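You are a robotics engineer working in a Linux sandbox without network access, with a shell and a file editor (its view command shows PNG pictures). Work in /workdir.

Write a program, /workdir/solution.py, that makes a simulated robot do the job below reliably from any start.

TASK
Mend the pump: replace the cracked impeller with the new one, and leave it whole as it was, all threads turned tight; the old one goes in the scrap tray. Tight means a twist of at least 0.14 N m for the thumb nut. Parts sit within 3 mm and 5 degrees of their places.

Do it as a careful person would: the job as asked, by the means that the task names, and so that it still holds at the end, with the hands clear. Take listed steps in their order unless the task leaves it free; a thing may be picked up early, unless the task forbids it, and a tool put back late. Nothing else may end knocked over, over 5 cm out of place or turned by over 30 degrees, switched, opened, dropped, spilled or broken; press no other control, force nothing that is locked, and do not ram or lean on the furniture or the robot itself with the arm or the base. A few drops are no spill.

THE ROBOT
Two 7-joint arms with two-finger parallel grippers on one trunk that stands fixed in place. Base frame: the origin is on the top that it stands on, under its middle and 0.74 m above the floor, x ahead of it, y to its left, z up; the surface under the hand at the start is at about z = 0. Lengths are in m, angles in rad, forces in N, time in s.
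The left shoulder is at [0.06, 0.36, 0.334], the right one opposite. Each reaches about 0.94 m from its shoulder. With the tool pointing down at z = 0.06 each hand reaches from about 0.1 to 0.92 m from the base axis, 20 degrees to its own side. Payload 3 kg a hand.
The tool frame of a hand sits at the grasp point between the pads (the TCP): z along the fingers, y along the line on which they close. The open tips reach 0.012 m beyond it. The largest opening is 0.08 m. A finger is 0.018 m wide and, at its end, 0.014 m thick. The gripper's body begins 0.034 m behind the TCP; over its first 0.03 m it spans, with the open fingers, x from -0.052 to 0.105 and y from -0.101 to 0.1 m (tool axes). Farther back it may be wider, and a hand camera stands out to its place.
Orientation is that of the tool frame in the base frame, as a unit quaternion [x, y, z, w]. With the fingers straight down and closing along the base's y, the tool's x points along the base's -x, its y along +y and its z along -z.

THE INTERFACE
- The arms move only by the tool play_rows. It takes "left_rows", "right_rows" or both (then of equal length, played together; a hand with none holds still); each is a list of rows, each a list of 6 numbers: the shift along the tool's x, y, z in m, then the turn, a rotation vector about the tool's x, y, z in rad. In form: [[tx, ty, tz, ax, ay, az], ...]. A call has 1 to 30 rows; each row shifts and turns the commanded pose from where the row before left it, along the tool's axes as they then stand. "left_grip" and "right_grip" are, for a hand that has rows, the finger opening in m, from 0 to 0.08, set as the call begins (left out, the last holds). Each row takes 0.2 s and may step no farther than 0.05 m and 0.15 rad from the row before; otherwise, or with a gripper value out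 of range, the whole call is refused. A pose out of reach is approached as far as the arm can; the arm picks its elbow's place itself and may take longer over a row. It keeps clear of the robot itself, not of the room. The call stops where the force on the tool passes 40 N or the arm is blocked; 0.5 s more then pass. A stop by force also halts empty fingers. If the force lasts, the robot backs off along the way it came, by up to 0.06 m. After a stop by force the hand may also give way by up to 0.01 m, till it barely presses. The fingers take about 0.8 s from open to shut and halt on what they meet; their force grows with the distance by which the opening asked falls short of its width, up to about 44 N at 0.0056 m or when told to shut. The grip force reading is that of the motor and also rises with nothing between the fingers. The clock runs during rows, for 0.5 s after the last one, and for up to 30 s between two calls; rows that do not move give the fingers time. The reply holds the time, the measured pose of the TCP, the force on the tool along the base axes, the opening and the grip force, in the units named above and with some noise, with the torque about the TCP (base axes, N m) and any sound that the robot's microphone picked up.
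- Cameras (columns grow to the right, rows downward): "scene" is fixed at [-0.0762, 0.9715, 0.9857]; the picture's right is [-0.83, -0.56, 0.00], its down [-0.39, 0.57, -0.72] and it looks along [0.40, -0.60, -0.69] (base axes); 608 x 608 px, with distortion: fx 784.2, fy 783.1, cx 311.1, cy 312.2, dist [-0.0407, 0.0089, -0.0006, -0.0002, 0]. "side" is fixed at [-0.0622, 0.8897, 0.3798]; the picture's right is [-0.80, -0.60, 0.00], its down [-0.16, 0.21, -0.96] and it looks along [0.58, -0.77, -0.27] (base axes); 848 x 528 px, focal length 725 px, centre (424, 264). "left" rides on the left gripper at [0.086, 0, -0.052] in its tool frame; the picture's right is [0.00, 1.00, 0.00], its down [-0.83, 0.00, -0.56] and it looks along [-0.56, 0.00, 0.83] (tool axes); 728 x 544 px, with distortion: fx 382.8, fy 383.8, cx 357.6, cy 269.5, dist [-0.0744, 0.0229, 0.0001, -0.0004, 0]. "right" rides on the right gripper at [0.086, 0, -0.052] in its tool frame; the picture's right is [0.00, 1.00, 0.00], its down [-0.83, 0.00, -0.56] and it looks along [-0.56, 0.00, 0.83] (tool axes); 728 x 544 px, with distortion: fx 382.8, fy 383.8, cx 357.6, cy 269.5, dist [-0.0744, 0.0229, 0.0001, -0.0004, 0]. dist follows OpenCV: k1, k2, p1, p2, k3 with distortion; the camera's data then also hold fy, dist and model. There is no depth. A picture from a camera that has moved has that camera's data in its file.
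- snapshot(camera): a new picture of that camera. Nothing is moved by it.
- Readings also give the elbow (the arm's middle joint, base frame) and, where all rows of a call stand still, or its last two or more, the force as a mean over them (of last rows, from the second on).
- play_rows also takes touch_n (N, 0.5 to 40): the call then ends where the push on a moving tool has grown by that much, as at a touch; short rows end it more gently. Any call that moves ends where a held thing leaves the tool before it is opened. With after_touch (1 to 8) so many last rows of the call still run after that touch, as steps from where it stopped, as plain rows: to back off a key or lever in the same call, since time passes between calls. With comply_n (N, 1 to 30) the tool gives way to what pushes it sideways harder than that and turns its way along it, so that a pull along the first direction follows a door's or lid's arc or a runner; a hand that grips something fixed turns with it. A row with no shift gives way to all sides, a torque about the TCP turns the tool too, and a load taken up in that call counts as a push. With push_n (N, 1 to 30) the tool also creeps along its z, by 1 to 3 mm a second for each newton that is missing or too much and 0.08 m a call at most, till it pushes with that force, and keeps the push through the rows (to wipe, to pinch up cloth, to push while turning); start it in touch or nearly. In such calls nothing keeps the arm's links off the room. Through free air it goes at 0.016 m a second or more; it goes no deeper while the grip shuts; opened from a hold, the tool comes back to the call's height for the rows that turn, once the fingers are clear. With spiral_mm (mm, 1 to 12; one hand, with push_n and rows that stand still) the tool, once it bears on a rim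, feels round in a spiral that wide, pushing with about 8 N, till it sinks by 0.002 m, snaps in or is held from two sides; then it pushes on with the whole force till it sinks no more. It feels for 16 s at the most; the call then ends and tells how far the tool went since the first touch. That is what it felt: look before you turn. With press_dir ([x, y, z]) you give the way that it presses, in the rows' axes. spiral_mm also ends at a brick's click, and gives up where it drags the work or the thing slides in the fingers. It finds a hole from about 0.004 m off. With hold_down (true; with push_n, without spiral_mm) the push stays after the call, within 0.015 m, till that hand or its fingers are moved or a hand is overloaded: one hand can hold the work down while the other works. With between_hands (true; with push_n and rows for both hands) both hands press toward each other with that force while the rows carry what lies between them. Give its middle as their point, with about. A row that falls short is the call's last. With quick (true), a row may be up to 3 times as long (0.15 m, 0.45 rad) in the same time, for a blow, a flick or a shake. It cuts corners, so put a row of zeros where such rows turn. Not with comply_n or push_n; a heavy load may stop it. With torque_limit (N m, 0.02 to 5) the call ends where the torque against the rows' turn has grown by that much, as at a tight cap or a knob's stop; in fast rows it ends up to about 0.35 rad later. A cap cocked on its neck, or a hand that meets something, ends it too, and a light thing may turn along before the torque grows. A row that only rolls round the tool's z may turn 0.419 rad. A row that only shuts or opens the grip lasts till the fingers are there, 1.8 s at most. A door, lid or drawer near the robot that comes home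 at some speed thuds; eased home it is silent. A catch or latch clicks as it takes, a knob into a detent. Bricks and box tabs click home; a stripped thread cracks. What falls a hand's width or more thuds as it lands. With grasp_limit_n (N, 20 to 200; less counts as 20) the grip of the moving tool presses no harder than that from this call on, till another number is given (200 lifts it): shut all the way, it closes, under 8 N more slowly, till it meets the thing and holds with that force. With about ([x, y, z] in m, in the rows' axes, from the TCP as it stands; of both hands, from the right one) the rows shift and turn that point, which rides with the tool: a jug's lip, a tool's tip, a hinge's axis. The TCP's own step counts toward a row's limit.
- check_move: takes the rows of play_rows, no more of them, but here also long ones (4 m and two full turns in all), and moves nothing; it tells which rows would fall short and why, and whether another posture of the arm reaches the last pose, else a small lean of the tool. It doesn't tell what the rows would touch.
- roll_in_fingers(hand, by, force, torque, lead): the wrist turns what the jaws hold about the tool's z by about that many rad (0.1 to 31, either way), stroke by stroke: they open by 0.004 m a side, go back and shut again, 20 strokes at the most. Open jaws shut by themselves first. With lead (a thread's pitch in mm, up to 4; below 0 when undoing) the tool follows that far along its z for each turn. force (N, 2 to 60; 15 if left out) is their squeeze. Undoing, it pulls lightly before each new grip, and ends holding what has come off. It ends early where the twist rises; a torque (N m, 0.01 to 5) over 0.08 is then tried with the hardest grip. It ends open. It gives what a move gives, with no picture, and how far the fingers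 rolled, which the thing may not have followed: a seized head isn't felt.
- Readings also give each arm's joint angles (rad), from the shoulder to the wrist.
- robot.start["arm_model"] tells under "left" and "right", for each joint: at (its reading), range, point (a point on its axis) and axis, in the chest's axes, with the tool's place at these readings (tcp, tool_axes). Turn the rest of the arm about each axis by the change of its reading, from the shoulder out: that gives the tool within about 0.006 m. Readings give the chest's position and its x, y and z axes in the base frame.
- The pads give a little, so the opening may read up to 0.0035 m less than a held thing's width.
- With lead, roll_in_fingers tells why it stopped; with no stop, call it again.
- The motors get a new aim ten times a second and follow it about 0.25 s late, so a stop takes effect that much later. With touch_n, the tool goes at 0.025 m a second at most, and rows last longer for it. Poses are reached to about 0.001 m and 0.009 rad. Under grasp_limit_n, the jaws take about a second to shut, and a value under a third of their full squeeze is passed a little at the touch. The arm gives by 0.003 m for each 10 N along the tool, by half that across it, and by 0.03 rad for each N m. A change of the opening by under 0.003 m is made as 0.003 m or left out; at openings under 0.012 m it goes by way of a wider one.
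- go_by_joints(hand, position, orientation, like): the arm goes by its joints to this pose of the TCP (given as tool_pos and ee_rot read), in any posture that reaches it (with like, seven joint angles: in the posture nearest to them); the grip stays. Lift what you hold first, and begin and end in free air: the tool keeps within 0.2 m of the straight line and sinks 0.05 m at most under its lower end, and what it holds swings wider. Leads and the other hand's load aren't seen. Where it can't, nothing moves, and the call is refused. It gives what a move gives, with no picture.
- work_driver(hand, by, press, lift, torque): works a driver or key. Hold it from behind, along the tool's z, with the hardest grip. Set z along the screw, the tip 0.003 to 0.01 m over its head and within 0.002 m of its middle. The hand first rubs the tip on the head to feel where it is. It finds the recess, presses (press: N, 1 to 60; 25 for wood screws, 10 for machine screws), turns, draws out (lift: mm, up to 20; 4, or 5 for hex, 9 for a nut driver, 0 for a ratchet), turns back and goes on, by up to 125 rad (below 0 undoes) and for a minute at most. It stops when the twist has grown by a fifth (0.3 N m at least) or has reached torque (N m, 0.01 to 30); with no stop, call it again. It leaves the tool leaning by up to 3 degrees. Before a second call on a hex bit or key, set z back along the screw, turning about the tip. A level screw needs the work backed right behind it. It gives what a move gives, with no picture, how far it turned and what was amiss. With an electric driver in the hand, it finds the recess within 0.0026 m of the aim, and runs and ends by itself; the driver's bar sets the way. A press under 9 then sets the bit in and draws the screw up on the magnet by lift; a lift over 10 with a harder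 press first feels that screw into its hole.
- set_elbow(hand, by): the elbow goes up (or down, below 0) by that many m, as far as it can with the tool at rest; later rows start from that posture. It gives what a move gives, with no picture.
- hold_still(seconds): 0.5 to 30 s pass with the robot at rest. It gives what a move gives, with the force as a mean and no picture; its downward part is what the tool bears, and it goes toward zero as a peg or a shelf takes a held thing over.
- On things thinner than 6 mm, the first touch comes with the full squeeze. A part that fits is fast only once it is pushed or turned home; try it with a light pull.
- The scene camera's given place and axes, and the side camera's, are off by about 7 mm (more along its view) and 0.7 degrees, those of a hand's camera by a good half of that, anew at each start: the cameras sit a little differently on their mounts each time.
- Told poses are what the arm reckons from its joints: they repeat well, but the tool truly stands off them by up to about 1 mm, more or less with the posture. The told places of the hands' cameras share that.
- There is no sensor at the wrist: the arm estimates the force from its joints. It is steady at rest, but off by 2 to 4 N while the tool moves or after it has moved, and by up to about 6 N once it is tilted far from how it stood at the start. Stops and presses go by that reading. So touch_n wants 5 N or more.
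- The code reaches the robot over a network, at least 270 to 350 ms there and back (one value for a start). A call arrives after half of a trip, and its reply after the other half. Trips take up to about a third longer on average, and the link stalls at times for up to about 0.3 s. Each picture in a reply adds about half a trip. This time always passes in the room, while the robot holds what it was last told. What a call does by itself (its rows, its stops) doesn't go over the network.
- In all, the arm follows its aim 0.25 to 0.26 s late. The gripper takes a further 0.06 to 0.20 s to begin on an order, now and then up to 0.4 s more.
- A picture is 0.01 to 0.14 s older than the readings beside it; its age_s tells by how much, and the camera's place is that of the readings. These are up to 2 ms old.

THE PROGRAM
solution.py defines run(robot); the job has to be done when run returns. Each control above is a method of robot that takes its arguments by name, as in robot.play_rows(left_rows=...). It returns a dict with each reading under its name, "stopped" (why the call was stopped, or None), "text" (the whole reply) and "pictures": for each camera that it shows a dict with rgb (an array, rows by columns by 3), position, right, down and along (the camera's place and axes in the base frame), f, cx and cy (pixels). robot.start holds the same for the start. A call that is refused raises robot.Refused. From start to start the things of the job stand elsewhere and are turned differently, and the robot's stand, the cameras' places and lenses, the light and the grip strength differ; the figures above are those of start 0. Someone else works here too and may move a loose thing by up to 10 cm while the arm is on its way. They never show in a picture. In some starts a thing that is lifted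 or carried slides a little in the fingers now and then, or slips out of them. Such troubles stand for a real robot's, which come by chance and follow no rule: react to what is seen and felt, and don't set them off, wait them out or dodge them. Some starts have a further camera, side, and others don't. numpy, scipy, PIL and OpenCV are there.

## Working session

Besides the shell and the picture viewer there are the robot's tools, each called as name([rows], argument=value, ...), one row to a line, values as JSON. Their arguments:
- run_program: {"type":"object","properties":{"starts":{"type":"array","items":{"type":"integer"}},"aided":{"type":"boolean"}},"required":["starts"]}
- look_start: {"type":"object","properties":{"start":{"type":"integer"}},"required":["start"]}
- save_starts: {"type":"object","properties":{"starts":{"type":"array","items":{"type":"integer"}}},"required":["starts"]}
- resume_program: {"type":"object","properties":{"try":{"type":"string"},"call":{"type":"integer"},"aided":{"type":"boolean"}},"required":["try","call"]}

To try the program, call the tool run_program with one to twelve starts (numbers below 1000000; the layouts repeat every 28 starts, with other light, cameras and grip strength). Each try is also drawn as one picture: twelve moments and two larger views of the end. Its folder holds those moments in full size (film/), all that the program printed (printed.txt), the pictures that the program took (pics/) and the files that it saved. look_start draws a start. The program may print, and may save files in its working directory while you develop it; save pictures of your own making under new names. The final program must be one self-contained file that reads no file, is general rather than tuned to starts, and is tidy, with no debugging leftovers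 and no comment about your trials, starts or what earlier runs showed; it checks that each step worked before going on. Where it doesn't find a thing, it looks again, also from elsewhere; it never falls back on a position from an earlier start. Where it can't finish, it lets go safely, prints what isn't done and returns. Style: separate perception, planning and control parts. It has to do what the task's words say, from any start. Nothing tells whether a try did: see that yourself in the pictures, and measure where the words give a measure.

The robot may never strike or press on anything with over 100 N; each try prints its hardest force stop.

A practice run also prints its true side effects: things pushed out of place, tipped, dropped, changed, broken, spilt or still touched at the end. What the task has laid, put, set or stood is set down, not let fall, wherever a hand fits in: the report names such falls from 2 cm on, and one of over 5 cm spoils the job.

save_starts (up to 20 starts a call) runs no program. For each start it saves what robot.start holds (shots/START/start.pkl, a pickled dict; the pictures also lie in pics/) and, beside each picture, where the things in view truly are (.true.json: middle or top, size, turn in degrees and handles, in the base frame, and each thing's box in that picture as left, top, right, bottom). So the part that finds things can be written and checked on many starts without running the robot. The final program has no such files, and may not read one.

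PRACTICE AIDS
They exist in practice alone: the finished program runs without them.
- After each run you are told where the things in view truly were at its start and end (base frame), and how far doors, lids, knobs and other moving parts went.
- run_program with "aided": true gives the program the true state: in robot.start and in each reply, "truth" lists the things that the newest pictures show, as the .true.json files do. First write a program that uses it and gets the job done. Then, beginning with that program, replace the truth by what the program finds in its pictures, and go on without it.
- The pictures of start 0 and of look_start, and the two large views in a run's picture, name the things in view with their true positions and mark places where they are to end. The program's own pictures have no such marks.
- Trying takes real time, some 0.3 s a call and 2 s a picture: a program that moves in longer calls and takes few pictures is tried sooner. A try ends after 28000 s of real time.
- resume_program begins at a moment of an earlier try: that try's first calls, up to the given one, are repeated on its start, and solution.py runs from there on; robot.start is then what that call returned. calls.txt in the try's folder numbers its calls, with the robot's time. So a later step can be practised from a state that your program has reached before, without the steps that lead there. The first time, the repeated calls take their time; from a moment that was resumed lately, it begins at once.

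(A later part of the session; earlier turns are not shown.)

```bash
cd /workdir; cat > dev/kin.py <<'E'
import numpy as np, pickle
from scipy.spatial.transform import Rotation as Rot
from scipy.optimize import minimize
np.set_printoptions(precision=3, suppress=True, linewidth=200)
class Kin:
    def __init__(s, start, hand):
        m = start['arm_model'][hand]; c = np.array(start['chest position'])
        s.at = np.array(m['at']); s.rng = np.array(m['range']); s.pt = np.array(m['point']) + c
        s.ax = np.array(m['axis']); s.ax /= np.linalg.norm(s.ax, axis=1)[:, None]
        s.tcp = np.array(m['tcp']) + c; s.R = np.array(m['tool_axes']).T
    def fk(s, q):
        R = np.eye(3); t = np.zeros(3); P = []; A = []
        for i in range(7):
            P.append(R @ s.pt[i] + t); A.append(R @ s.ax[i])
            Ri = Rot.from_rotvec(s.ax[i] * (q[i] - s.at[i])).as_matrix()
            t = t + R @ (s.pt[i] - Ri @ s.pt[i]); R = R @ Ri
        return R @ s.tcp + t, R @ s.R, np.array(P), np.array(A)
E
cat > dev/k1.py <<'E'
import sys; sys.path.insert(0,'dev')
from kin import *
st=pickle.load(open('shots/0/start.pkl','rb')); K=Kin(st,'left')
print(K.fk(np.array([-1.63,-0.38,1.89,3.03,1.59,0.36,-1.32]))[::2])
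print(K.fk(np.zeros(7)))
print(Kin(st,'right').fk(np.zeros(7)))
for z in [0.025,0.05,0.08,0.11,0.13,0.16,0.2]:
  out=[]
  for mg in (0.0,0.05):
    for q0 in ([0,0.1,0,2.9,0,0.1,0],[-1.63,-0.38,1.89,3.0,1.59,0.36,-1.32]):
        def con(q):
            p,R,_,_=K.fk(q); return np.r_[p[1]-0.36,p[2]-z,R[0,2],R[1,2]]
        b=[(a+mg,b-mg) for a,b in K.rng]
        if q0[0]==0: b[0]=b[2]=(-0.01,0.01)
        r=minimize(lambda q:K.fk(q)[0][0],q0,constraints=dict(type='eq',fun=con),bounds=b,method='SLSQP')
        out.append('%.3f'%(r.fun-0.06))
  print(z,out,r.x,K.fk(r.x)[2][3])
E
python3 dev/k1.py
```

```text
(array([0.28 , 0.417, 0.05 ]), array([[0.06 , 0.36 , 0.334],
       [0.06 , 0.36 , 0.334],
       [0.067, 0.243, 0.627],
       [0.147, 0.224, 0.618],
       [0.259, 0.332, 0.257],
       [0.259, 0.332, 0.257],
       [0.281, 0.417, 0.15 ]]))
(array([-0.028,  0.36 ,  1.241]), array([[ 1.,  0.,  0.],
       [-0.,  1., -0.],
       [-0.,  0.,  1.]]), array([[ 0.06 ,  0.36 ,  0.334],
       [ 0.06 ,  0.36 ,  0.334],
       [ 0.06 ,  0.36 ,  0.65 ],
       [ 0.142,  0.36 ,  0.65 ],
       [ 0.06 ,  0.36 ,  1.034],
       [ 0.06 ,  0.36 ,  1.034],
       [-0.028,  0.36 ,  1.141]]), array([[ 0.,  0., -1.],
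       [ 0.,  1.,  0.],
       [-0., -0., -1.],
       [ 0.,  1.,  0.],
       [-0.,  0., -1.],
       [-0.,  1.,  0.],
       [-0.,  0., -1.]]))
(array([-0.028, -0.36 ,  1.241]), array([[ 1.,  0., -0.],
       [-0.,  1., -0.],
       [ 0.,  0.,  1.]]), array([[ 0.06 , -0.36 ,  0.334],
       [ 0.06 , -0.36 ,  0.334],
       [ 0.06 , -0.36 ,  0.65 ],
       [ 0.142, -0.36 ,  0.65 ],
       [ 0.06 , -0.36 ,  1.034],
       [ 0.06 , -0.36 ,  1.034],
       [-0.028, -0.36 ,  1.141]]), array([[ 0.,  0.,  1.],
       [ 0.,  1.,  0.],
       [-0.,  0.,  1.],
       [ 0.,  1.,  0.],
       [-0., -0.,  1.],
       [ 0.,  1.,  0.],
       [-0., -0.,  1.]]))
0.025 ['0.275', '0.118', '0.293', '0.157'] [-2.369 -0.253  2.812  2.987  2.378  0.117 -1.323] [0.189 0.271 0.62 ]
0.05 ['0.286', '0.223', '0.304', '0.246'] [-1.407 -0.453  1.897  2.987  1.571  0.427 -1.322] [0.111 0.187 0.606]
0.08 ['0.295', '0.248', '0.312', '0.265'] [-1.117 -0.991  1.673  2.987  1.571  0.983 -1.321] [0.016 0.082 0.5  ]
0.11 ['0.300', '0.257', '0.316', '0.273'] [-1.053 -1.375  1.603  2.987  1.572  1.373 -1.319] [-0.022  0.049  0.393]
0.13 ['0.301', '0.258', '0.317', '0.274'] [-1.045 -1.606  1.565  2.987  1.57   1.607 -1.318] [-0.027  0.045  0.323]
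0.16 ['0.298', '0.255', '0.314', '0.271'] [-1.052 -1.678  1.446  2.987  1.464  1.696 -1.309] [-0.025  0.046  0.31 ]
0.2 ['0.288', '0.243', '0.305', '0.260'] [-1.048 -1.678  1.261  2.987  1.28   1.724 -1.269] [-0.03   0.046  0.325]
```

```bash
cd /workdir; cat > dev/layouts.py <<'E'
import json,glob,numpy as np
def layout(s):
    th={}
    for f in sorted(glob.glob(f'/workdir/shots/{s%28}/pics/*.true.json')):
        for t in json.load(open(f))['things']:
            if 'centre' in t: th[t['name']]=(np.array(t['centre']),t.get('yaw'))
            if t['name']=='scrap': th.setdefault('scrap tray',(np.array(t['top']),t['yaw']))
    return th
if __name__=='__main__':
  for s in range(28):
    th=layout(s); o=f'{s:2d} '
    for n in ['pump jig','new impeller','scrap tray']:
        if n in th:
            c=th[n][0]; o+='| %s (%.2f,%5.2f) L %.3f R %.3f '%(n[:4],c[0],c[1],np.hypot(c[0]-.06,c[1]-.36),np.hypot(c[0]-.06,c[1]+.36))
    print(o,'| leaf foot %.2f'%(th['pump leaflet'][0][0]-0.0965))
E
python3 dev/layouts.py
```

```text
 0 | pump (0.28, 0.13) L 0.321 R 0.539 | new  (0.35, 0.39) L 0.293 R 0.805 | scra (0.34,-0.19) L 0.619 R 0.330  | leaf foot 0.47
 1 | pump (0.26,-0.05) L 0.461 R 0.369 | new  (0.40, 0.24) L 0.357 R 0.685 | scra (0.39,-0.32) L 0.757 R 0.330  | leaf foot 0.52
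 2 | pump (0.23, 0.07) L 0.333 R 0.466 | new  (0.28, 0.40) L 0.229 R 0.795 | scra (0.30,-0.14) L 0.552 R 0.325  | leaf foot 0.41
 3 | pump (0.40, 0.10) L 0.426 R 0.575 | new  (0.38, 0.40) L 0.318 R 0.820 | scra (0.38,-0.18) L 0.630 R 0.365  | leaf foot 0.52
 4 | pump (0.22, 0.06) L 0.339 R 0.448 | new  (0.29, 0.38) L 0.233 R 0.777 | scra (0.26,-0.17) L 0.570 R 0.270  | leaf foot 0.40
 5 | pump (0.22,-0.03) L 0.420 R 0.365 | new  (0.26, 0.23) L 0.240 R 0.626 | scra (0.27,-0.28) L 0.678 R 0.227  | leaf foot 0.41
 6 | pump (0.20,-0.03) L 0.412 R 0.360 | new  (0.40, 0.26) L 0.357 R 0.709 | scra (0.30,-0.29) L 0.698 R 0.251  | leaf foot 0.46
 7 | pump (0.21,-0.08) L 0.466 R 0.313 | new  (0.39, 0.27) L 0.343 R 0.714 | scra (0.44,-0.35) L 0.805 R 0.384  | leaf foot 0.51
 8 | pump (0.30, 0.07) L 0.377 R 0.491 | new  (0.36, 0.37) L 0.305 R 0.791 | scra (0.36,-0.21) L 0.645 R 0.337  | leaf foot 0.50
 9 | pump (0.26,-0.04) L 0.446 R 0.374 | new  (0.42, 0.30) L 0.367 R 0.757 | scra (0.39,-0.30) L 0.734 R 0.334  | leaf foot 0.49
10 | pump (0.23,-0.01) L 0.402 R 0.393 | new  (0.35, 0.34) L 0.293 R 0.758 | scra (0.29,-0.23) L 0.639 R 0.264  | leaf foot 0.46
11 | pump (0.20, 0.07) L 0.320 R 0.451 | new  (0.28, 0.42) L 0.226 R 0.809 | scra (0.33,-0.19) L 0.611 R 0.317  | leaf foot 0.40
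12 | pump (0.19, 0.02) L 0.364 R 0.400 | new  (0.29, 0.32) L 0.229 R 0.718 | scra (0.27,-0.27) L 0.668 R 0.226  | leaf foot 0.40
13 | pump (0.20,-0.01) L 0.395 R 0.378 | new  (0.38, 0.22) L 0.354 R 0.663 | scra (0.40,-0.29) L 0.731 R 0.347  | leaf foot 0.52
14 | pump (0.21, 0.11) L 0.294 R 0.495 | new  (0.28, 0.40) L 0.223 R 0.790 | scra (0.30,-0.15) L 0.567 R 0.316  | leaf foot 0.40
15 | pump (0.21, 0.07) L 0.329 R 0.455 | new  (0.34, 0.33) L 0.287 R 0.742 | scra (0.32,-0.22) L 0.640 R 0.294  | leaf foot 0.45
16 | pump (0.22,-0.03) L 0.425 R 0.366 | new  (0.42, 0.29) L 0.368 R 0.740 | scra (0.40,-0.24) L 0.684 R 0.358  | leaf foot 0.53
17 | pump (0.17,-0.14) L 0.513 R 0.248 | new  (0.26, 0.19) L 0.263 R 0.587 | scra (0.35,-0.34) L 0.755 R 0.290  | leaf foot 0.42
18 | pump (0.17,-0.10) L 0.468 R 0.284 | new  (0.33, 0.28) L 0.278 R 0.689 | scra (0.40,-0.31) L 0.751 R 0.347  | leaf foot 0.46
19 | pump (0.32,-0.07) L 0.500 R 0.394 | new  (0.41, 0.20) L 0.382 R 0.656 | scra (0.40,-0.39) L 0.819 R 0.340  | leaf foot 0.52
20 | pump (0.32, 0.07) L 0.390 R 0.498 | new  (0.39, 0.35) L 0.332 R 0.783 | scra (0.35,-0.20) L 0.631 R 0.331  | leaf foot 0.51
21 | pump (0.29, 0.04) L 0.390 R 0.464 | new  (0.37, 0.31) L 0.313 R 0.734 | scra (0.38,-0.22) L 0.663 R 0.347  | leaf foot 0.53
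22 | pump (0.22, 0.05) L 0.350 R 0.441 | new  (0.33, 0.32) L 0.275 R 0.727 | scra (0.35,-0.20) L 0.627 R 0.329  | leaf foot 0.47
23 | pump (0.31, 0.02) L 0.423 R 0.455 | new  (0.35, 0.30) L 0.299 R 0.719 | scra (0.32,-0.31) L 0.722 R 0.267  | leaf foot 0.45
24 | pump (0.16,-0.07) L 0.440 R 0.307 | new  (0.27, 0.23) L 0.244 R 0.628 | scra (0.29,-0.34) L 0.737 R 0.235  | leaf foot 0.42
25 | pump (0.34, 0.10) L 0.381 R 0.544 | new  (0.38, 0.35) L 0.324 R 0.785 | scra (0.34,-0.19) L 0.615 R 0.331  | leaf foot 0.51
26 | pump (0.18, 0.09) L 0.298 R 0.460 | new  (0.32, 0.37) L 0.255 R 0.773 | scra (0.25,-0.23) L 0.617 R 0.231  | leaf foot 0.41
27 | pump (0.23, 0.02) L 0.382 R 0.417 | new  (0.36, 0.28) L 0.308 R 0.707 | scra (0.35,-0.30) L 0.723 R 0.294  | leaf foot 0.47
```

```bash
mkdir -p /workdir/src; cd /workdir; cat > dev/core0.py <<'E'
import numpy as np, cv2, pickle, time
from collections import namedtuple
from scipy.spatial.transform import Rotation as Rot
np.set_printoptions(precision=4, suppress=True, linewidth=200)
UP = np.array([0.0, 0.0, 1.0])

def wrap(a): return (a + np.pi) % (2 * np.pi) - np.pi
def unit(a): return np.array([np.cos(a), np.sin(a), 0.0])
def turn(v): return cv2.Rodrigues(np.asarray(v, float))[0]

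class Pose(namedtuple("Pose", "p yaw lean")):
    @property
    def axes(s): return turn(UP * s.yaw) @ np.diag([-1.0, 1.0, -1.0]) @ turn([0, s.lean, 0])
    def moved(s, d): return s._replace(p=s.p + d)
    def at(s, z): return s._replace(p=np.r_[s.p[:2], z])

class Kinematics:
    def __init__(s, start, hand):
        m = start["arm_model"][hand]; c = np.array(start["chest position"])
        s.at = np.array(m["at"]); s.range = np.array(m["range"]); s.points = np.array(m["point"]) + c
        s.axes = np.array(m["axis"]); s.axes /= np.linalg.norm(s.axes, axis=1)[:, None]
        s.tcp = np.array(m["tcp"]) + c; s.tool = np.array(m["tool_axes"]).T
        s.shoulder = s.points[0]; s.side = -np.sign(s.shoulder[1])
    def forward(s, q):
        R, t, P, A = np.eye(3), np.zeros(3), [], []
        for point, axis, angle in zip(s.points, s.axes, q - s.at):
            P.append(R @ point + t); A.append(R @ axis)
            step = turn(axis * angle)
            t, R = t + R @ (point - step @ point), R @ step
        return R @ s.tcp + t, R @ s.tool, np.array(P), np.array(A)
    def heading(s, p): return np.arctan2(p[1] - s.shoulder[1], p[0] - s.shoulder[0])
    def solve(s, pose):
        h = s.heading(pose.p)
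        q = np.array([s.side * h, 0.2, 0, 2.3, 0, 0.7, s.side * (h - pose.yaw)])
        goal = pose.axes; free = [0, 1, 3, 4, 5, 6]
        for _ in range(30):
            p, R, P, A = s.forward(q)
            e = np.r_[pose.p - p, 0.3 * cv2.Rodrigues(goal @ R.T)[0].ravel()]
            if np.linalg.norm(e) < 3e-4: return q
            J = np.vstack([np.cross(A, p - P).T, 0.3 * A.T])[:, free]
            d = np.linalg.solve(J.T @ J + 1e-4 * np.eye(6), J.T @ e)
            q[free] += d * min(1, 0.5 / np.abs(d).max())
        return None
    def margin(s, pose):
        q = s.solve(pose)
        if q is None: return -1
        m = np.minimum(q - s.range[:, 0], s.range[:, 1] - q); m[3] = min(4 * (s.range[3, 1] - q[3]), q[3] - 0.7)
        return m.min()

def extra(r):
    return ' | '.join(l for l in r['text'].split('\n') if not l.startswith(('left_', 'right_', 'chest', 'time_s', 'truth', 'left joints', 'right joints')))
def truth(r, name, near=None):
    t = [t for t in r.get('truth', []) if t['name'] == name]
    if near is not None: t = sorted(t, key=lambda t: np.linalg.norm(np.array(t['centre'][:2]) - near[:2]))
    return (t[0]['centre'], t[0]['yaw'], t[0]['tilt']) if t else None

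class Arm:
    def __init__(s, robot, hand, start=None):
        s.robot, s.hand = robot, hand
        s.kin = Kinematics(start or robot.start, hand)
        s.aim = Pose(np.zeros(3), 0.0, 0.0)
        s.take(robot.start); s.resync()
    def resync(s):
        s.cp, s.cR = s.p.copy(), s.R.copy()
        yaw = np.arctan2(-s.R[0, 1], s.R[1, 1]); guess = s.kin.heading(s.p) - s.kin.side * s.q[6]
        yaw = guess + wrap(yaw - guess)
        s.aim = Pose(s.p.copy(), yaw, np.arctan2(s.R[2, 0], -s.R[2, 2]))
    def take(s, r):
        s.r = r
        s.p = np.array(r[s.hand + '_tool_pos'], float)
        s.R = Rot.from_quat(r[s.hand + '_ee_rot']).as_matrix()
        s.opening = r[s.hand + '_opening']
        s.force = np.array(r[s.hand + '_contact_force']); s.moment = np.array(r[s.hand + '_moment'])
        s.q = np.array(r[s.hand + '_joint angles'])
        return r
    def way(s, a, b, step, spin):
        sh = s.kin.shoulder * [1, 1, 0]
        ha, hb = s.kin.heading(a.p), s.kin.heading(b.p)
        ra, rb = np.linalg.norm((a.p - sh)[:2]), np.linalg.norm((b.p - sh)[:2])
        length = np.linalg.norm([rb - ra, max(ra, rb) * (hb - ha), b.p[2] - a.p[2]])
        n = max(1, int(np.ceil(max(length / step, np.hypot(b.yaw - a.yaw, b.lean - a.lean) / spin))))
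        return [Pose(sh + (ra + (rb - ra) * t) * unit(ha + (hb - ha) * t) + UP * (a.p[2] + (b.p[2] - a.p[2]) * t),
                     a.yaw + (b.yaw - a.yaw) * t, a.lean + (b.lean - a.lean) * t) for t in np.arange(1, n + 1) / n]
    def follow(s, poses, grip=None, **kw):
        for i in range(0, len(poses), 30):
            rows, p, R = [], s.cp, s.cR
            for w in poses[i:i + 30]:
                rows.append(np.round(np.r_[R.T @ (w.p - p), cv2.Rodrigues(R.T @ w.axes)[0].ravel()], 7).tolist()); p, R = w.p, w.axes
            a = {s.hand + '_rows': rows}
            if grip is not None: a[s.hand + '_grip'] = grip
            r = s.take(s.robot.play_rows(**a, **kw))
            s.cp, s.cR, s.aim = p, R, w
            if r['stopped'] or 'out of reach' in r['text'] or 'push_n' in kw or 'comply_n' in kw:
                s.resync(); break
        return r
    def move(s, *goals, grip=None, step=0.04, spin=0.13, log=False, **kw):
        poses, a = [], s.aim
        for b in goals: poses += s.way(a, b, step, spin); a = b
        r = s.follow(poses, grip, **kw)
        if log or r['stopped'] or 'out of reach' in r['text']: s.log('move')
        return r
    def grip(s, w, **kw): return s.follow([s.aim], w, **kw)
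    def log(s, tag=''):
        print(s.hand[0], tag, s.p, 'yaw %.2f' % s.aim.yaw, 'e', np.round((s.p - s.cp) * 1e3, 1), 'F', s.force, 'M', s.moment, 'op', s.opening, s.r[s.hand + '_grasp_force'], 't', s.r['time_s'], extra(s.r))
    def snap(s, name):
        r = s.robot.snapshot(camera=s.hand)
        pickle.dump(dict(pic=dict(r['pictures'][s.hand]), truth=r.get('truth'), p=s.p, R=s.R, q=s.q, opening=s.opening), open(name + '.pkl', 'wb'))
        return r
E
cat dev/core0.py > solution.py; cat >> solution.py <<'E'

def run(robot):
    t0 = time.time()
    L, R = Arm(robot, 'left'), Arm(robot, 'right')
    sl, sr = Pose(np.array([0.39, 0.21, 0.33]), 0.0, 0.5), Pose(np.array([0.39, -0.19, 0.33]), 0.0, 0.5)
    order = [(R, sr), (L, sl)] if L.p[1] > 0.3 else [(L, sl), (R, sr)]
    for A, p in order: A.move(A.aim.at(0.33), p)
    th = {}
    for A in (L, R):
        for t in A.snap('survey_' + A.hand)['truth']: th[t['name']] = t
    print('elbow', R.r['right_elbow'])
    c = np.array(th['pump jig']['centre']) * [1, 1, 0]
    R.move(Pose(np.array([0.46, min(c[1] - 0.36, -0.2), 0.33]), 0.0, 0.0))
    h = L.kin.heading(c)
    for k, (dy, lean, z, off) in enumerate([(0, 0.5, 0.22, 0.05), (0.9, 0.0, 0.14, 0.045), (-0.8, 0, 0.14, 0.045), (-2.5, 0, 0.14, 0.02)]):
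        p = Pose(c + off * unit(h + dy) + UP * z, h + dy, lean)
        if L.kin.margin(p) > 0.1: L.move(p); L.snap(f'cal_left{k}')
        else: print('skip', k)
    L.move(L.aim.at(0.2))
    def imp(r):
        t = truth(r, 'new impeller'); return t
    c = np.array(th['new impeller']['centre']) * [1, 1, 0]
    for rep in range(3):
        h = L.kin.heading(c)
        L.move(Pose(c + 0.03 * unit(h) + UP * 0.12, h, 0.5), grip=0.03)
        t = imp(L.snap(f'imp{rep}a')); print('seen', t)
        if t is None: return
        c = np.array(t[0]) * [1, 1, 0]; h = L.kin.heading(c)
        yaw = h + wrap(4 * (np.radians(t[1]) - h)) / 4
        g = Pose(c + UP * 0.0285, yaw, 0.45); print('margin', L.kin.margin(g), L.kin.margin(g.at(0.06)))
        L.move(g.at(0.055)); t = imp(L.snap(f'imp{rep}b')); print('near', t)
        if np.linalg.norm(np.array(t[0][:2]) - c[:2]) > 0.002: c = np.array(t[0]) * [1, 1, 0]; continue
        L.move(g, step=0.008); L.grip(0.0); L.log('grip'); print(imp(L.r), L.q)
        L.move(g.at(0.06), step=0.01); print('lift', imp(L.r), L.opening)
        if rep == 0: L.snap('held')
        for k in range(2):
            L.move(Pose(np.array([0.36, 0.2, 0.14]), -0.5, 0.45)); print('far', np.array(imp(L.r)[0]) - L.p if imp(L.r) else None, imp(L.r), L.opening, extra(L.r))
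            L.move(g.at(0.06)); print('back', np.array(imp(L.r)[0]) - L.p if imp(L.r) else None, imp(L.r), L.opening, extra(L.r))
        L.move(g.moved(UP * 0.0005), step=0.006); L.grip(0.03); L.move(g.at(0.07), step=0.02); print('set', imp(L.r))
    print('real', time.time() - t0)
E
```

```text
(no output)
```

run_program(starts=[2,7,17], aided=true)

```text
start 2: the program ran to its end; ended at 105 s after 57 calls; force stops 0; side effects: none; picture: runs/010_start2/film.png
truly, at the start (base frame, m): pump jig middle [0.231, 0.074, 0.047], turned -114.0 degrees; pump housing middle [0.237, 0.063, 0.081], turned -114.0 degrees; new impeller middle [0.285, 0.402, 0.015], turned -122.0 degrees; thumb nut middle [0.273, 0.056, 0.091], turned -114.0 degrees; thumb nut middle [0.226, 0.12, 0.091], turned -114.0 degrees; thumb nut middle [0.194, 0.047, 0.091], turned -114.0 degrees; scrap top [0.298, -0.138, 0.004], turned -96.0 degrees; pump leaflet middle [0.502, 0.168, 0.133], turned -90.0 degrees; yellow t-shirt middle [0.275, 0.614, 0.035], its own corners (two of the hem, then the upper outer ends) [[0.28, 0.694, 0.002], [0.298, 0.618, 0.001], [0.177, 0.597, 0.001], [0.348, 0.674, 0.003]], the middle of its top edge [0.222, 0.522, 0.002], 17% lying open; spares tray middle [0.275, 0.367, 0.01], turned -122.0 degrees; scrap tray middle [0.298, -0.138, 0.01], turned -96.0 degrees
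truly, at the end (base frame, m): pump jig middle [0.231, 0.074, 0.047], turned -114.0 degrees; pump housing middle [0.237, 0.063, 0.081], turned -114.0 degrees; new impeller middle [0.281, 0.405, 0.015], turned -121.0 degrees; thumb nut middle [0.273, 0.056, 0.091], turned -114.0 degrees; thumb nut middle [0.226, 0.12, 0.091], turned -114.0 degrees; thumb nut middle [0.194, 0.047, 0.091], turned -114.0 degrees; scrap top [0.298, -0.138, 0.004], turned -96.0 degrees; spares tray middle [0.275, 0.367, 0.01], turned -122.0 degrees; yellow t-shirt middle [0.275, 0.614, 0.035], its own corners (two of the hem, then the upper outer ends) [[0.28, 0.694, 0.002], [0.298, 0.618, 0.001], [0.177, 0.597, 0.001], [0.348, 0.674, 0.003]], the middle of its top edge [0.222, 0.522, 0.002], 17% lying open; pump leaflet middle [0.502, 0.168, 0.133], turned -90.0 degrees; scrap tray middle [0.298, -0.138, 0.01], turned -96.0 degrees
elbow [0.0661, -0.3629, 0.661]
seen ([0.285, 0.402, 0.015], -122.0, 0)
margin 0.4204168049819632 0.25363084311393
near ([0.285, 0.402, 0.015], -122.0, 0)
l grip [0.2854 0.4019 0.0295] yaw -0.56 e [ 0.4 -0.1  1. ] F [-1.1 -1.8  4.4] M [0.07 0.04 0.01] op 0.0126 46.7 t 37.5 
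([0.284, 0.403, 0.015], -121.0, 1) [-0.681  0.188  0.492  2.913 -0.796  0.555  0.047]
lift ([0.283, 0.403, 0.045], -121.0, 1) 0.0126
far [-0.0019  0.001  -0.0143] ([0.358, 0.2, 0.126], -118.0, 1) 0.0126 
back [-0.0018  0.001  -0.0149] ([0.283, 0.403, 0.045], -121.0, 1) 0.0126 
far [-0.0022  0.0009 -0.0153] ([0.358, 0.2, 0.125], -118.0, 1) 0.0126 
back [-0.0018  0.0009 -0.0144] ([0.283, 0.403, 0.045], -122.0, 1) 0.0126 
set ([0.283, 0.403, 0.015], -122.0, 0)
seen ([0.283, 0.403, 0.015], -122.0, 0)
margin 0.4008246189166744 0.23122137510629415
near ([0.283, 0.403, 0.015], -122.0, 0)
l grip [0.2832 0.4028 0.0294] yaw -0.56 e [ 0.2 -0.2  0.9] F [-1.1 -2.6  6.9] M [-0.09 -0.06 -0.12] op 0.013 47.2 t 62.9 
([0.282, 0.404, 0.015], -121.0, 1) [-0.517  0.168  0.34   2.929 -0.761  0.525  0.017]
lift ([0.281, 0.403, 0.044], -121.0, 1) 0.013
far [-0.0017  0.0004 -0.0154] ([0.358, 0.2, 0.124], -118.0, 1) 0.013 
back [-0.0013  0.0013 -0.0148] ([0.281, 0.404, 0.045], -121.0, 1) 0.0126 
far [-0.0012  0.0007 -0.0151] ([0.358, 0.2, 0.124], -118.0, 1) 0.013 
back [-0.0007  0.001  -0.0148] ([0.282, 0.404, 0.045], -121.0, 1) 0.0126 
set ([0.282, 0.404, 0.015], -122.0, 0)
seen ([0.282, 0.404, 0.015], -122.0, 0)
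margin 0.39176721882742704 0.22043583324675708
near ([0.282, 0.404, 0.015], -122.0, 0)
l grip [0.2829 0.4034 0.0296] yaw -0.56 e [ 0.9 -0.6  1.1] F [-0.6 -0.6  7.2] M [-0.11 -0.06 -0.17] op 0.013 47.5 t 88.0 
([0.282, 0.404, 0.015], -121.0, 1) [-0.389  0.162  0.225  2.93  -0.714  0.515 -0.014]
lift ([0.28, 0.404, 0.044], -121.0, 1) 0.013
far [-0.0013  0.0009 -0.0154] ([0.358, 0.2, 0.124], -118.0, 1) 0.013 
back [-0.0016  0.0013 -0.0147] ([0.28, 0.405, 0.044], -121.0, 1) 0.0126 
far [-0.0012  0.0015 -0.015 ] ([0.358, 0.2, 0.124], -118.0, 0) 0.013 
back [-0.0011 -0.0001 -0.0149] ([0.281, 0.404, 0.044], -121.0, 1) 0.0126 
set ([0.281, 0.405, 0.015], -121.0, 0)
real 143.96579718589783

start 7: the program ran to its end; ended at 91 s after 57 calls; force stops 1, the hardest at 40 N; side effects: none; picture: runs/010_start7/film.png
truly, at the start (base frame, m): pump jig middle [0.206, -0.083, 0.047], turned -128.0 degrees; pump housing middle [0.208, -0.095, 0.081], turned -128.0 degrees; new impeller middle [0.392, 0.272, 0.015], turned -94.0 degrees; thumb nut middle [0.242, -0.111, 0.091], turned -128.0 degrees; thumb nut middle [0.212, -0.037, 0.091], turned -128.0 degrees; thumb nut middle [0.163, -0.1, 0.091], turned -128.0 degrees; cracked impeller middle [0.206, -0.083, 0.068], turned -128.0 degrees; scrap top [0.444, -0.348, 0.004], turned -86.0 degrees; pump leaflet middle [0.607, 0.018, 0.133], turned -87.0 degrees; scrap tray middle [0.444, -0.348, 0.01], turned -86.0 degrees; spares tray middle [0.4, 0.237, 0.01], turned -94.0 degrees
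truly, at the end (base frame, m): pump jig middle [0.206, -0.083, 0.047], turned -128.0 degrees; pump housing middle [0.208, -0.095, 0.081], turned -128.0 degrees; new impeller middle [0.384, 0.272, 0.015], turned -94.0 degrees; thumb nut middle [0.242, -0.111, 0.091], turned -128.0 degrees; thumb nut middle [0.212, -0.037, 0.091], turned -128.0 degrees; thumb nut middle [0.163, -0.1, 0.091], turned -128.0 degrees; cracked impeller middle [0.206, -0.083, 0.068], turned -128.0 degrees; scrap top [0.444, -0.348, 0.004], turned -86.0 degrees; spares tray middle [0.4, 0.237, 0.01], turned -94.0 degrees; yellow t-shirt middle [0.375, 0.464, 0.035], its own corners (two of the hem, then the upper outer ends) [[0.379, 0.544, 0.002], [0.398, 0.469, 0.001], [0.277, 0.447, 0.001], [0.448, 0.524, 0.003]], the middle of its top edge [0.322, 0.372, 0.002], 17% lying open; pump leaflet middle [0.607, 0.018, 0.133], turned -87.0 degrees; scrap tray middle [0.444, -0.348, 0.01], turned -86.0 degrees
elbow [0.0582, -0.344, 0.66]
seen ([0.392, 0.272, 0.015], -94.0, 0)
margin 1.2664444566864805 1.346089964438901
near ([0.392, 0.272, 0.015], -94.0, 0)
l grip [0.3933 0.2713 0.0287] yaw -0.07 e [ 1.3 -0.7  0.2] F [-2.2 -1.1  8.3] M [ 0.41 -0.44 -0.1 ] op 0.0128 42.1 t 36.5 
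([0.39, 0.272, 0.014], -94.0, 0) [-1.784 -0.663  2.161  2.503  0.843  0.956 -0.463]
lift ([0.389, 0.272, 0.044], -94.0, 0) 0.0128
far [-0.0028  0.0012 -0.0149] ([0.358, 0.201, 0.124], -118.0, 0) 0.0128 
back [-0.0035  0.0003 -0.0142] ([0.39, 0.273, 0.045], -94.0, 0) 0.0128 
far [-0.0036  0.0009 -0.0148] ([0.357, 0.201, 0.124], -118.0, 0) 0.0128 
back [-0.0042  0.0005 -0.0149] ([0.389, 0.273, 0.044], -94.0, 0) 0.0128 
set ([0.389, 0.271, 0.015], -93.0, 0)
seen ([0.389, 0.271, 0.015], -93.0, 0)
margin 1.2611529019551337 1.3413075962380712
near ([0.389, 0.271, 0.015], -93.0, 0)
l grip [0.391  0.2711 0.0288] yaw -0.05 e [2.  0.1 0.3] F [-1.4 -0.7  7.5] M [ 0.15 -0.2   0.03] op 0.0128 41.7 t 57.0 
([0.387, 0.271, 0.015], -93.0, 0) [-1.813 -0.634  2.185  2.512  0.822  0.934 -0.426]
lift ([0.386, 0.271, 0.044], -93.0, 0) 0.0128
far [-0.0035  0.002  -0.0145] ([0.357, 0.203, 0.124], -119.0, 0) 0.0128 
back [-0.0042 -0.0002 -0.0142] ([0.386, 0.271, 0.044], -93.0, 0) 0.0128 
far [-0.004   0.0013 -0.0144] ([0.357, 0.202, 0.124], -118.0, 1) 0.0128 
back [-0.0042  0.0004 -0.0137] ([0.386, 0.272, 0.045], -93.0, 1) 0.0128 
set ([0.385, 0.272, 0.015], -93.0, 0)
seen ([0.385, 0.272, 0.015], -93.0, 0)
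margin 1.2545089861013414 1.335632743947202
near ([0.385, 0.272, 0.015], -93.0, 0)
l grip [0.3867 0.2722 0.0293] yaw -0.06 e [0. 0. 0.] F [-1.3 -0.3  2.1] M [ 0.15 -0.06  0.02] op 0.0174 0.0 t 76.8 stops so far: 1, the hardest at 40 N | stopped in row 1 (left hand): the force on the tool passed its limit at 40 N (the readings are from after the stop); the commanded pose is now the measured one
([0.384, 0.272, 0.015], -94.0, 0) [-1.848 -0.586  2.22   2.532  0.778  0.895 -0.403]
lift ([0.384, 0.272, 0.015], -94.0, 0) 0.0174
far [ 0.0241  0.072  -0.1245] ([0.384, 0.272, 0.015], -94.0, 0) 0.0174 stops so far: 1, the hardest at 40 N
back [-0.0008  0.     -0.0449] ([0.384, 0.272, 0.015], -94.0, 0) 0.0174 stops so far: 1, the hardest at 40 N
far [ 0.0238  0.0717 -0.1243] ([0.384, 0.272, 0.015], -94.0, 0) 0.0174 stops so far: 1, the hardest at 40 N
back [-0.001  -0.0005 -0.0439] ([0.384, 0.272, 0.015], -94.0, 0) 0.0174 stops so far: 1, the hardest at 40 N
set ([0.384, 0.272, 0.015], -94.0, 0)
real 116.10437345504761

start 17: the program ran to its end; ended at 82 s after 46 calls; force stops 0; side effects: none; picture: runs/010_start17/film.png
truly, at the start (base frame, m): pump jig middle [0.175, -0.14, 0.047], turned -79.0 degrees; pump housing middle [0.186, -0.146, 0.081], turned -79.0 degrees; new impeller middle [0.261, 0.191, 0.015], turned -82.0 degrees; thumb nut middle [0.22, -0.131, 0.091], turned -79.0 degrees; thumb nut middle [0.145, -0.106, 0.091], turned -79.0 degrees; thumb nut middle [0.16, -0.184, 0.091], turned -79.0 degrees; scrap top [0.349, -0.338, 0.004], turned -87.0 degrees; pump leaflet middle [0.513, -0.013, 0.133], turned -85.0 degrees; scrap tray middle [0.349, -0.338, 0.01], turned -87.0 degrees
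truly, at the end (base frame, m): pump jig middle [0.175, -0.14, 0.047], turned -79.0 degrees; pump housing middle [0.186, -0.146, 0.081], turned -79.0 degrees; new impeller middle [0.277, 0.134, 0.015], turned -78.0 degrees; thumb nut middle [0.22, -0.131, 0.091], turned -79.0 degrees; thumb nut middle [0.145, -0.106, 0.091], turned -79.0 degrees; thumb nut middle [0.16, -0.184, 0.091], turned -79.0 degrees; scrap top [0.349, -0.338, 0.004], turned -87.0 degrees; spares tray middle [0.276, 0.157, 0.01], turned -82.0 degrees; pump leaflet middle [0.513, -0.013, 0.133], turned -85.0 degrees; yellow t-shirt middle [0.275, 0.414, 0.035], its own corners (two of the hem, then the upper outer ends) [[0.279, 0.494, 0.002], [0.298, 0.419, 0.001], [0.177, 0.397, 0.001], [0.348, 0.474, 0.003]], the middle of its top edge [0.222, 0.322, 0.002], 17% lying open; scrap tray middle [0.349, -0.338, 0.01], turned -87.0 degrees
elbow [0.0531, -0.326, 0.6589]
l move [ 0.2211 -0.1625  0.2285] yaw -1.24 e [0. 0. 0.] F [ 1.7  1.5 -1.3] M [-0.08  0.13  0.13] op 0.08 0.0 t 13.1 left hand out of reach, approached as far as the arm can: row 14 (row 14: the arm would meet the other arm; short by 0.008 m and 0.017 rad)
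seen ([0.261, 0.191, 0.015], -82.0, 0)
margin 0.7857483908761633 0.6483955079311663
near ([0.278, 0.132, 0.015], -78.0, 0)
seen ([0.278, 0.132, 0.015], -78.0, 0)
margin 1.195239509450063 1.2777822338339015
near ([0.278, 0.132, 0.015], -78.0, 0)
l grip [0.2775 0.1315 0.0296] yaw -1.36 e [-0.5 -0.5  1.1] F [0.3 1.8 7.9] M [-0.43  0.11 -0.1 ] op 0.0127 43.5 t 42.2 
([0.277, 0.133, 0.015], -78.0, 0) [ 0.028  0.401  0.745  2.639 -0.775  0.77   0.141]
lift ([0.278, 0.133, 0.044], -78.0, 0) 0.0127
far [-0.0014  0.0004 -0.0149] ([0.358, 0.201, 0.125], -28.0, 1) 0.0127 
back [-0.0007  0.0017 -0.015 ] ([0.277, 0.133, 0.044], -78.0, 0) 0.0127 
far [-0.0016  0.0009 -0.0152] ([0.358, 0.202, 0.125], -28.0, 1) 0.0127 
back [-0.0005  0.0014 -0.0147] ([0.277, 0.133, 0.045], -78.0, 0) 0.0127 
set ([0.277, 0.133, 0.015], -78.0, 0)
seen ([0.277, 0.133, 0.015], -78.0, 0)
margin 1.1931926858056072 1.2760696982628743
near ([0.277, 0.133, 0.015], -78.0, 0)
l grip [0.2776 0.1328 0.0297] yaw -1.36 e [ 0.6 -0.2  1.2] F [1.8 2.2 9.4] M [-0.1   0.36  0.12] op 0.0127 43.4 t 65.5 
([0.277, 0.134, 0.015], -78.0, 1) [ 0.003  0.407  0.761  2.641 -0.778  0.775  0.14 ]
lift ([0.277, 0.135, 0.044], -78.0, 1) 0.0127
far [-0.0011  0.0009 -0.0204] ([0.359, 0.202, 0.119], -29.0, 1) 0.0123 
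back [-0.0005  0.0016 -0.0208] ([0.276, 0.135, 0.038], -78.0, 1) 0.0123 
far [-0.0009  0.0008 -0.0206] ([0.359, 0.202, 0.118], -28.0, 2) 0.0123 
back [ 0.0001  0.0016 -0.0206] ([0.277, 0.135, 0.038], -78.0, 1) 0.0123 
set ([0.277, 0.134, 0.015], -78.0, 0)
real 108.13161396980286
```

```bash
cd /workdir; cat > dev/show.py <<'E'
import sys,pickle,numpy as np,cv2
sc=float(sys.argv[1]); nc=int(sys.argv[2]); ims=[]
for f in sys.argv[3:]:
    im=pickle.load(open(f,'rb'))['pic']['rgb'] if f.endswith('pkl') else cv2.imread(f)[:,:,::-1]
    ims.append(cv2.resize(np.ascontiguousarray(im[::-1,::-1,::-1]),None,fx=sc,fy=sc,interpolation=cv2.INTER_AREA))
while len(ims)%nc: ims.append(ims[0]*0)
cv2.imwrite('pics/a.png',np.vstack([np.hstack(ims[i:i+nc]) for i in range(0,len(ims),nc)]))
E
python3 dev/show.py 0.7 3 runs/010_start2/survey_left.pkl runs/010_start2/survey_right.pkl runs/010_start2/held.pkl runs/010_start17/survey_left.pkl runs/010_start17/survey_right.pkl runs/010_start17/imp0b.pkl
```

```text
(no output)
```

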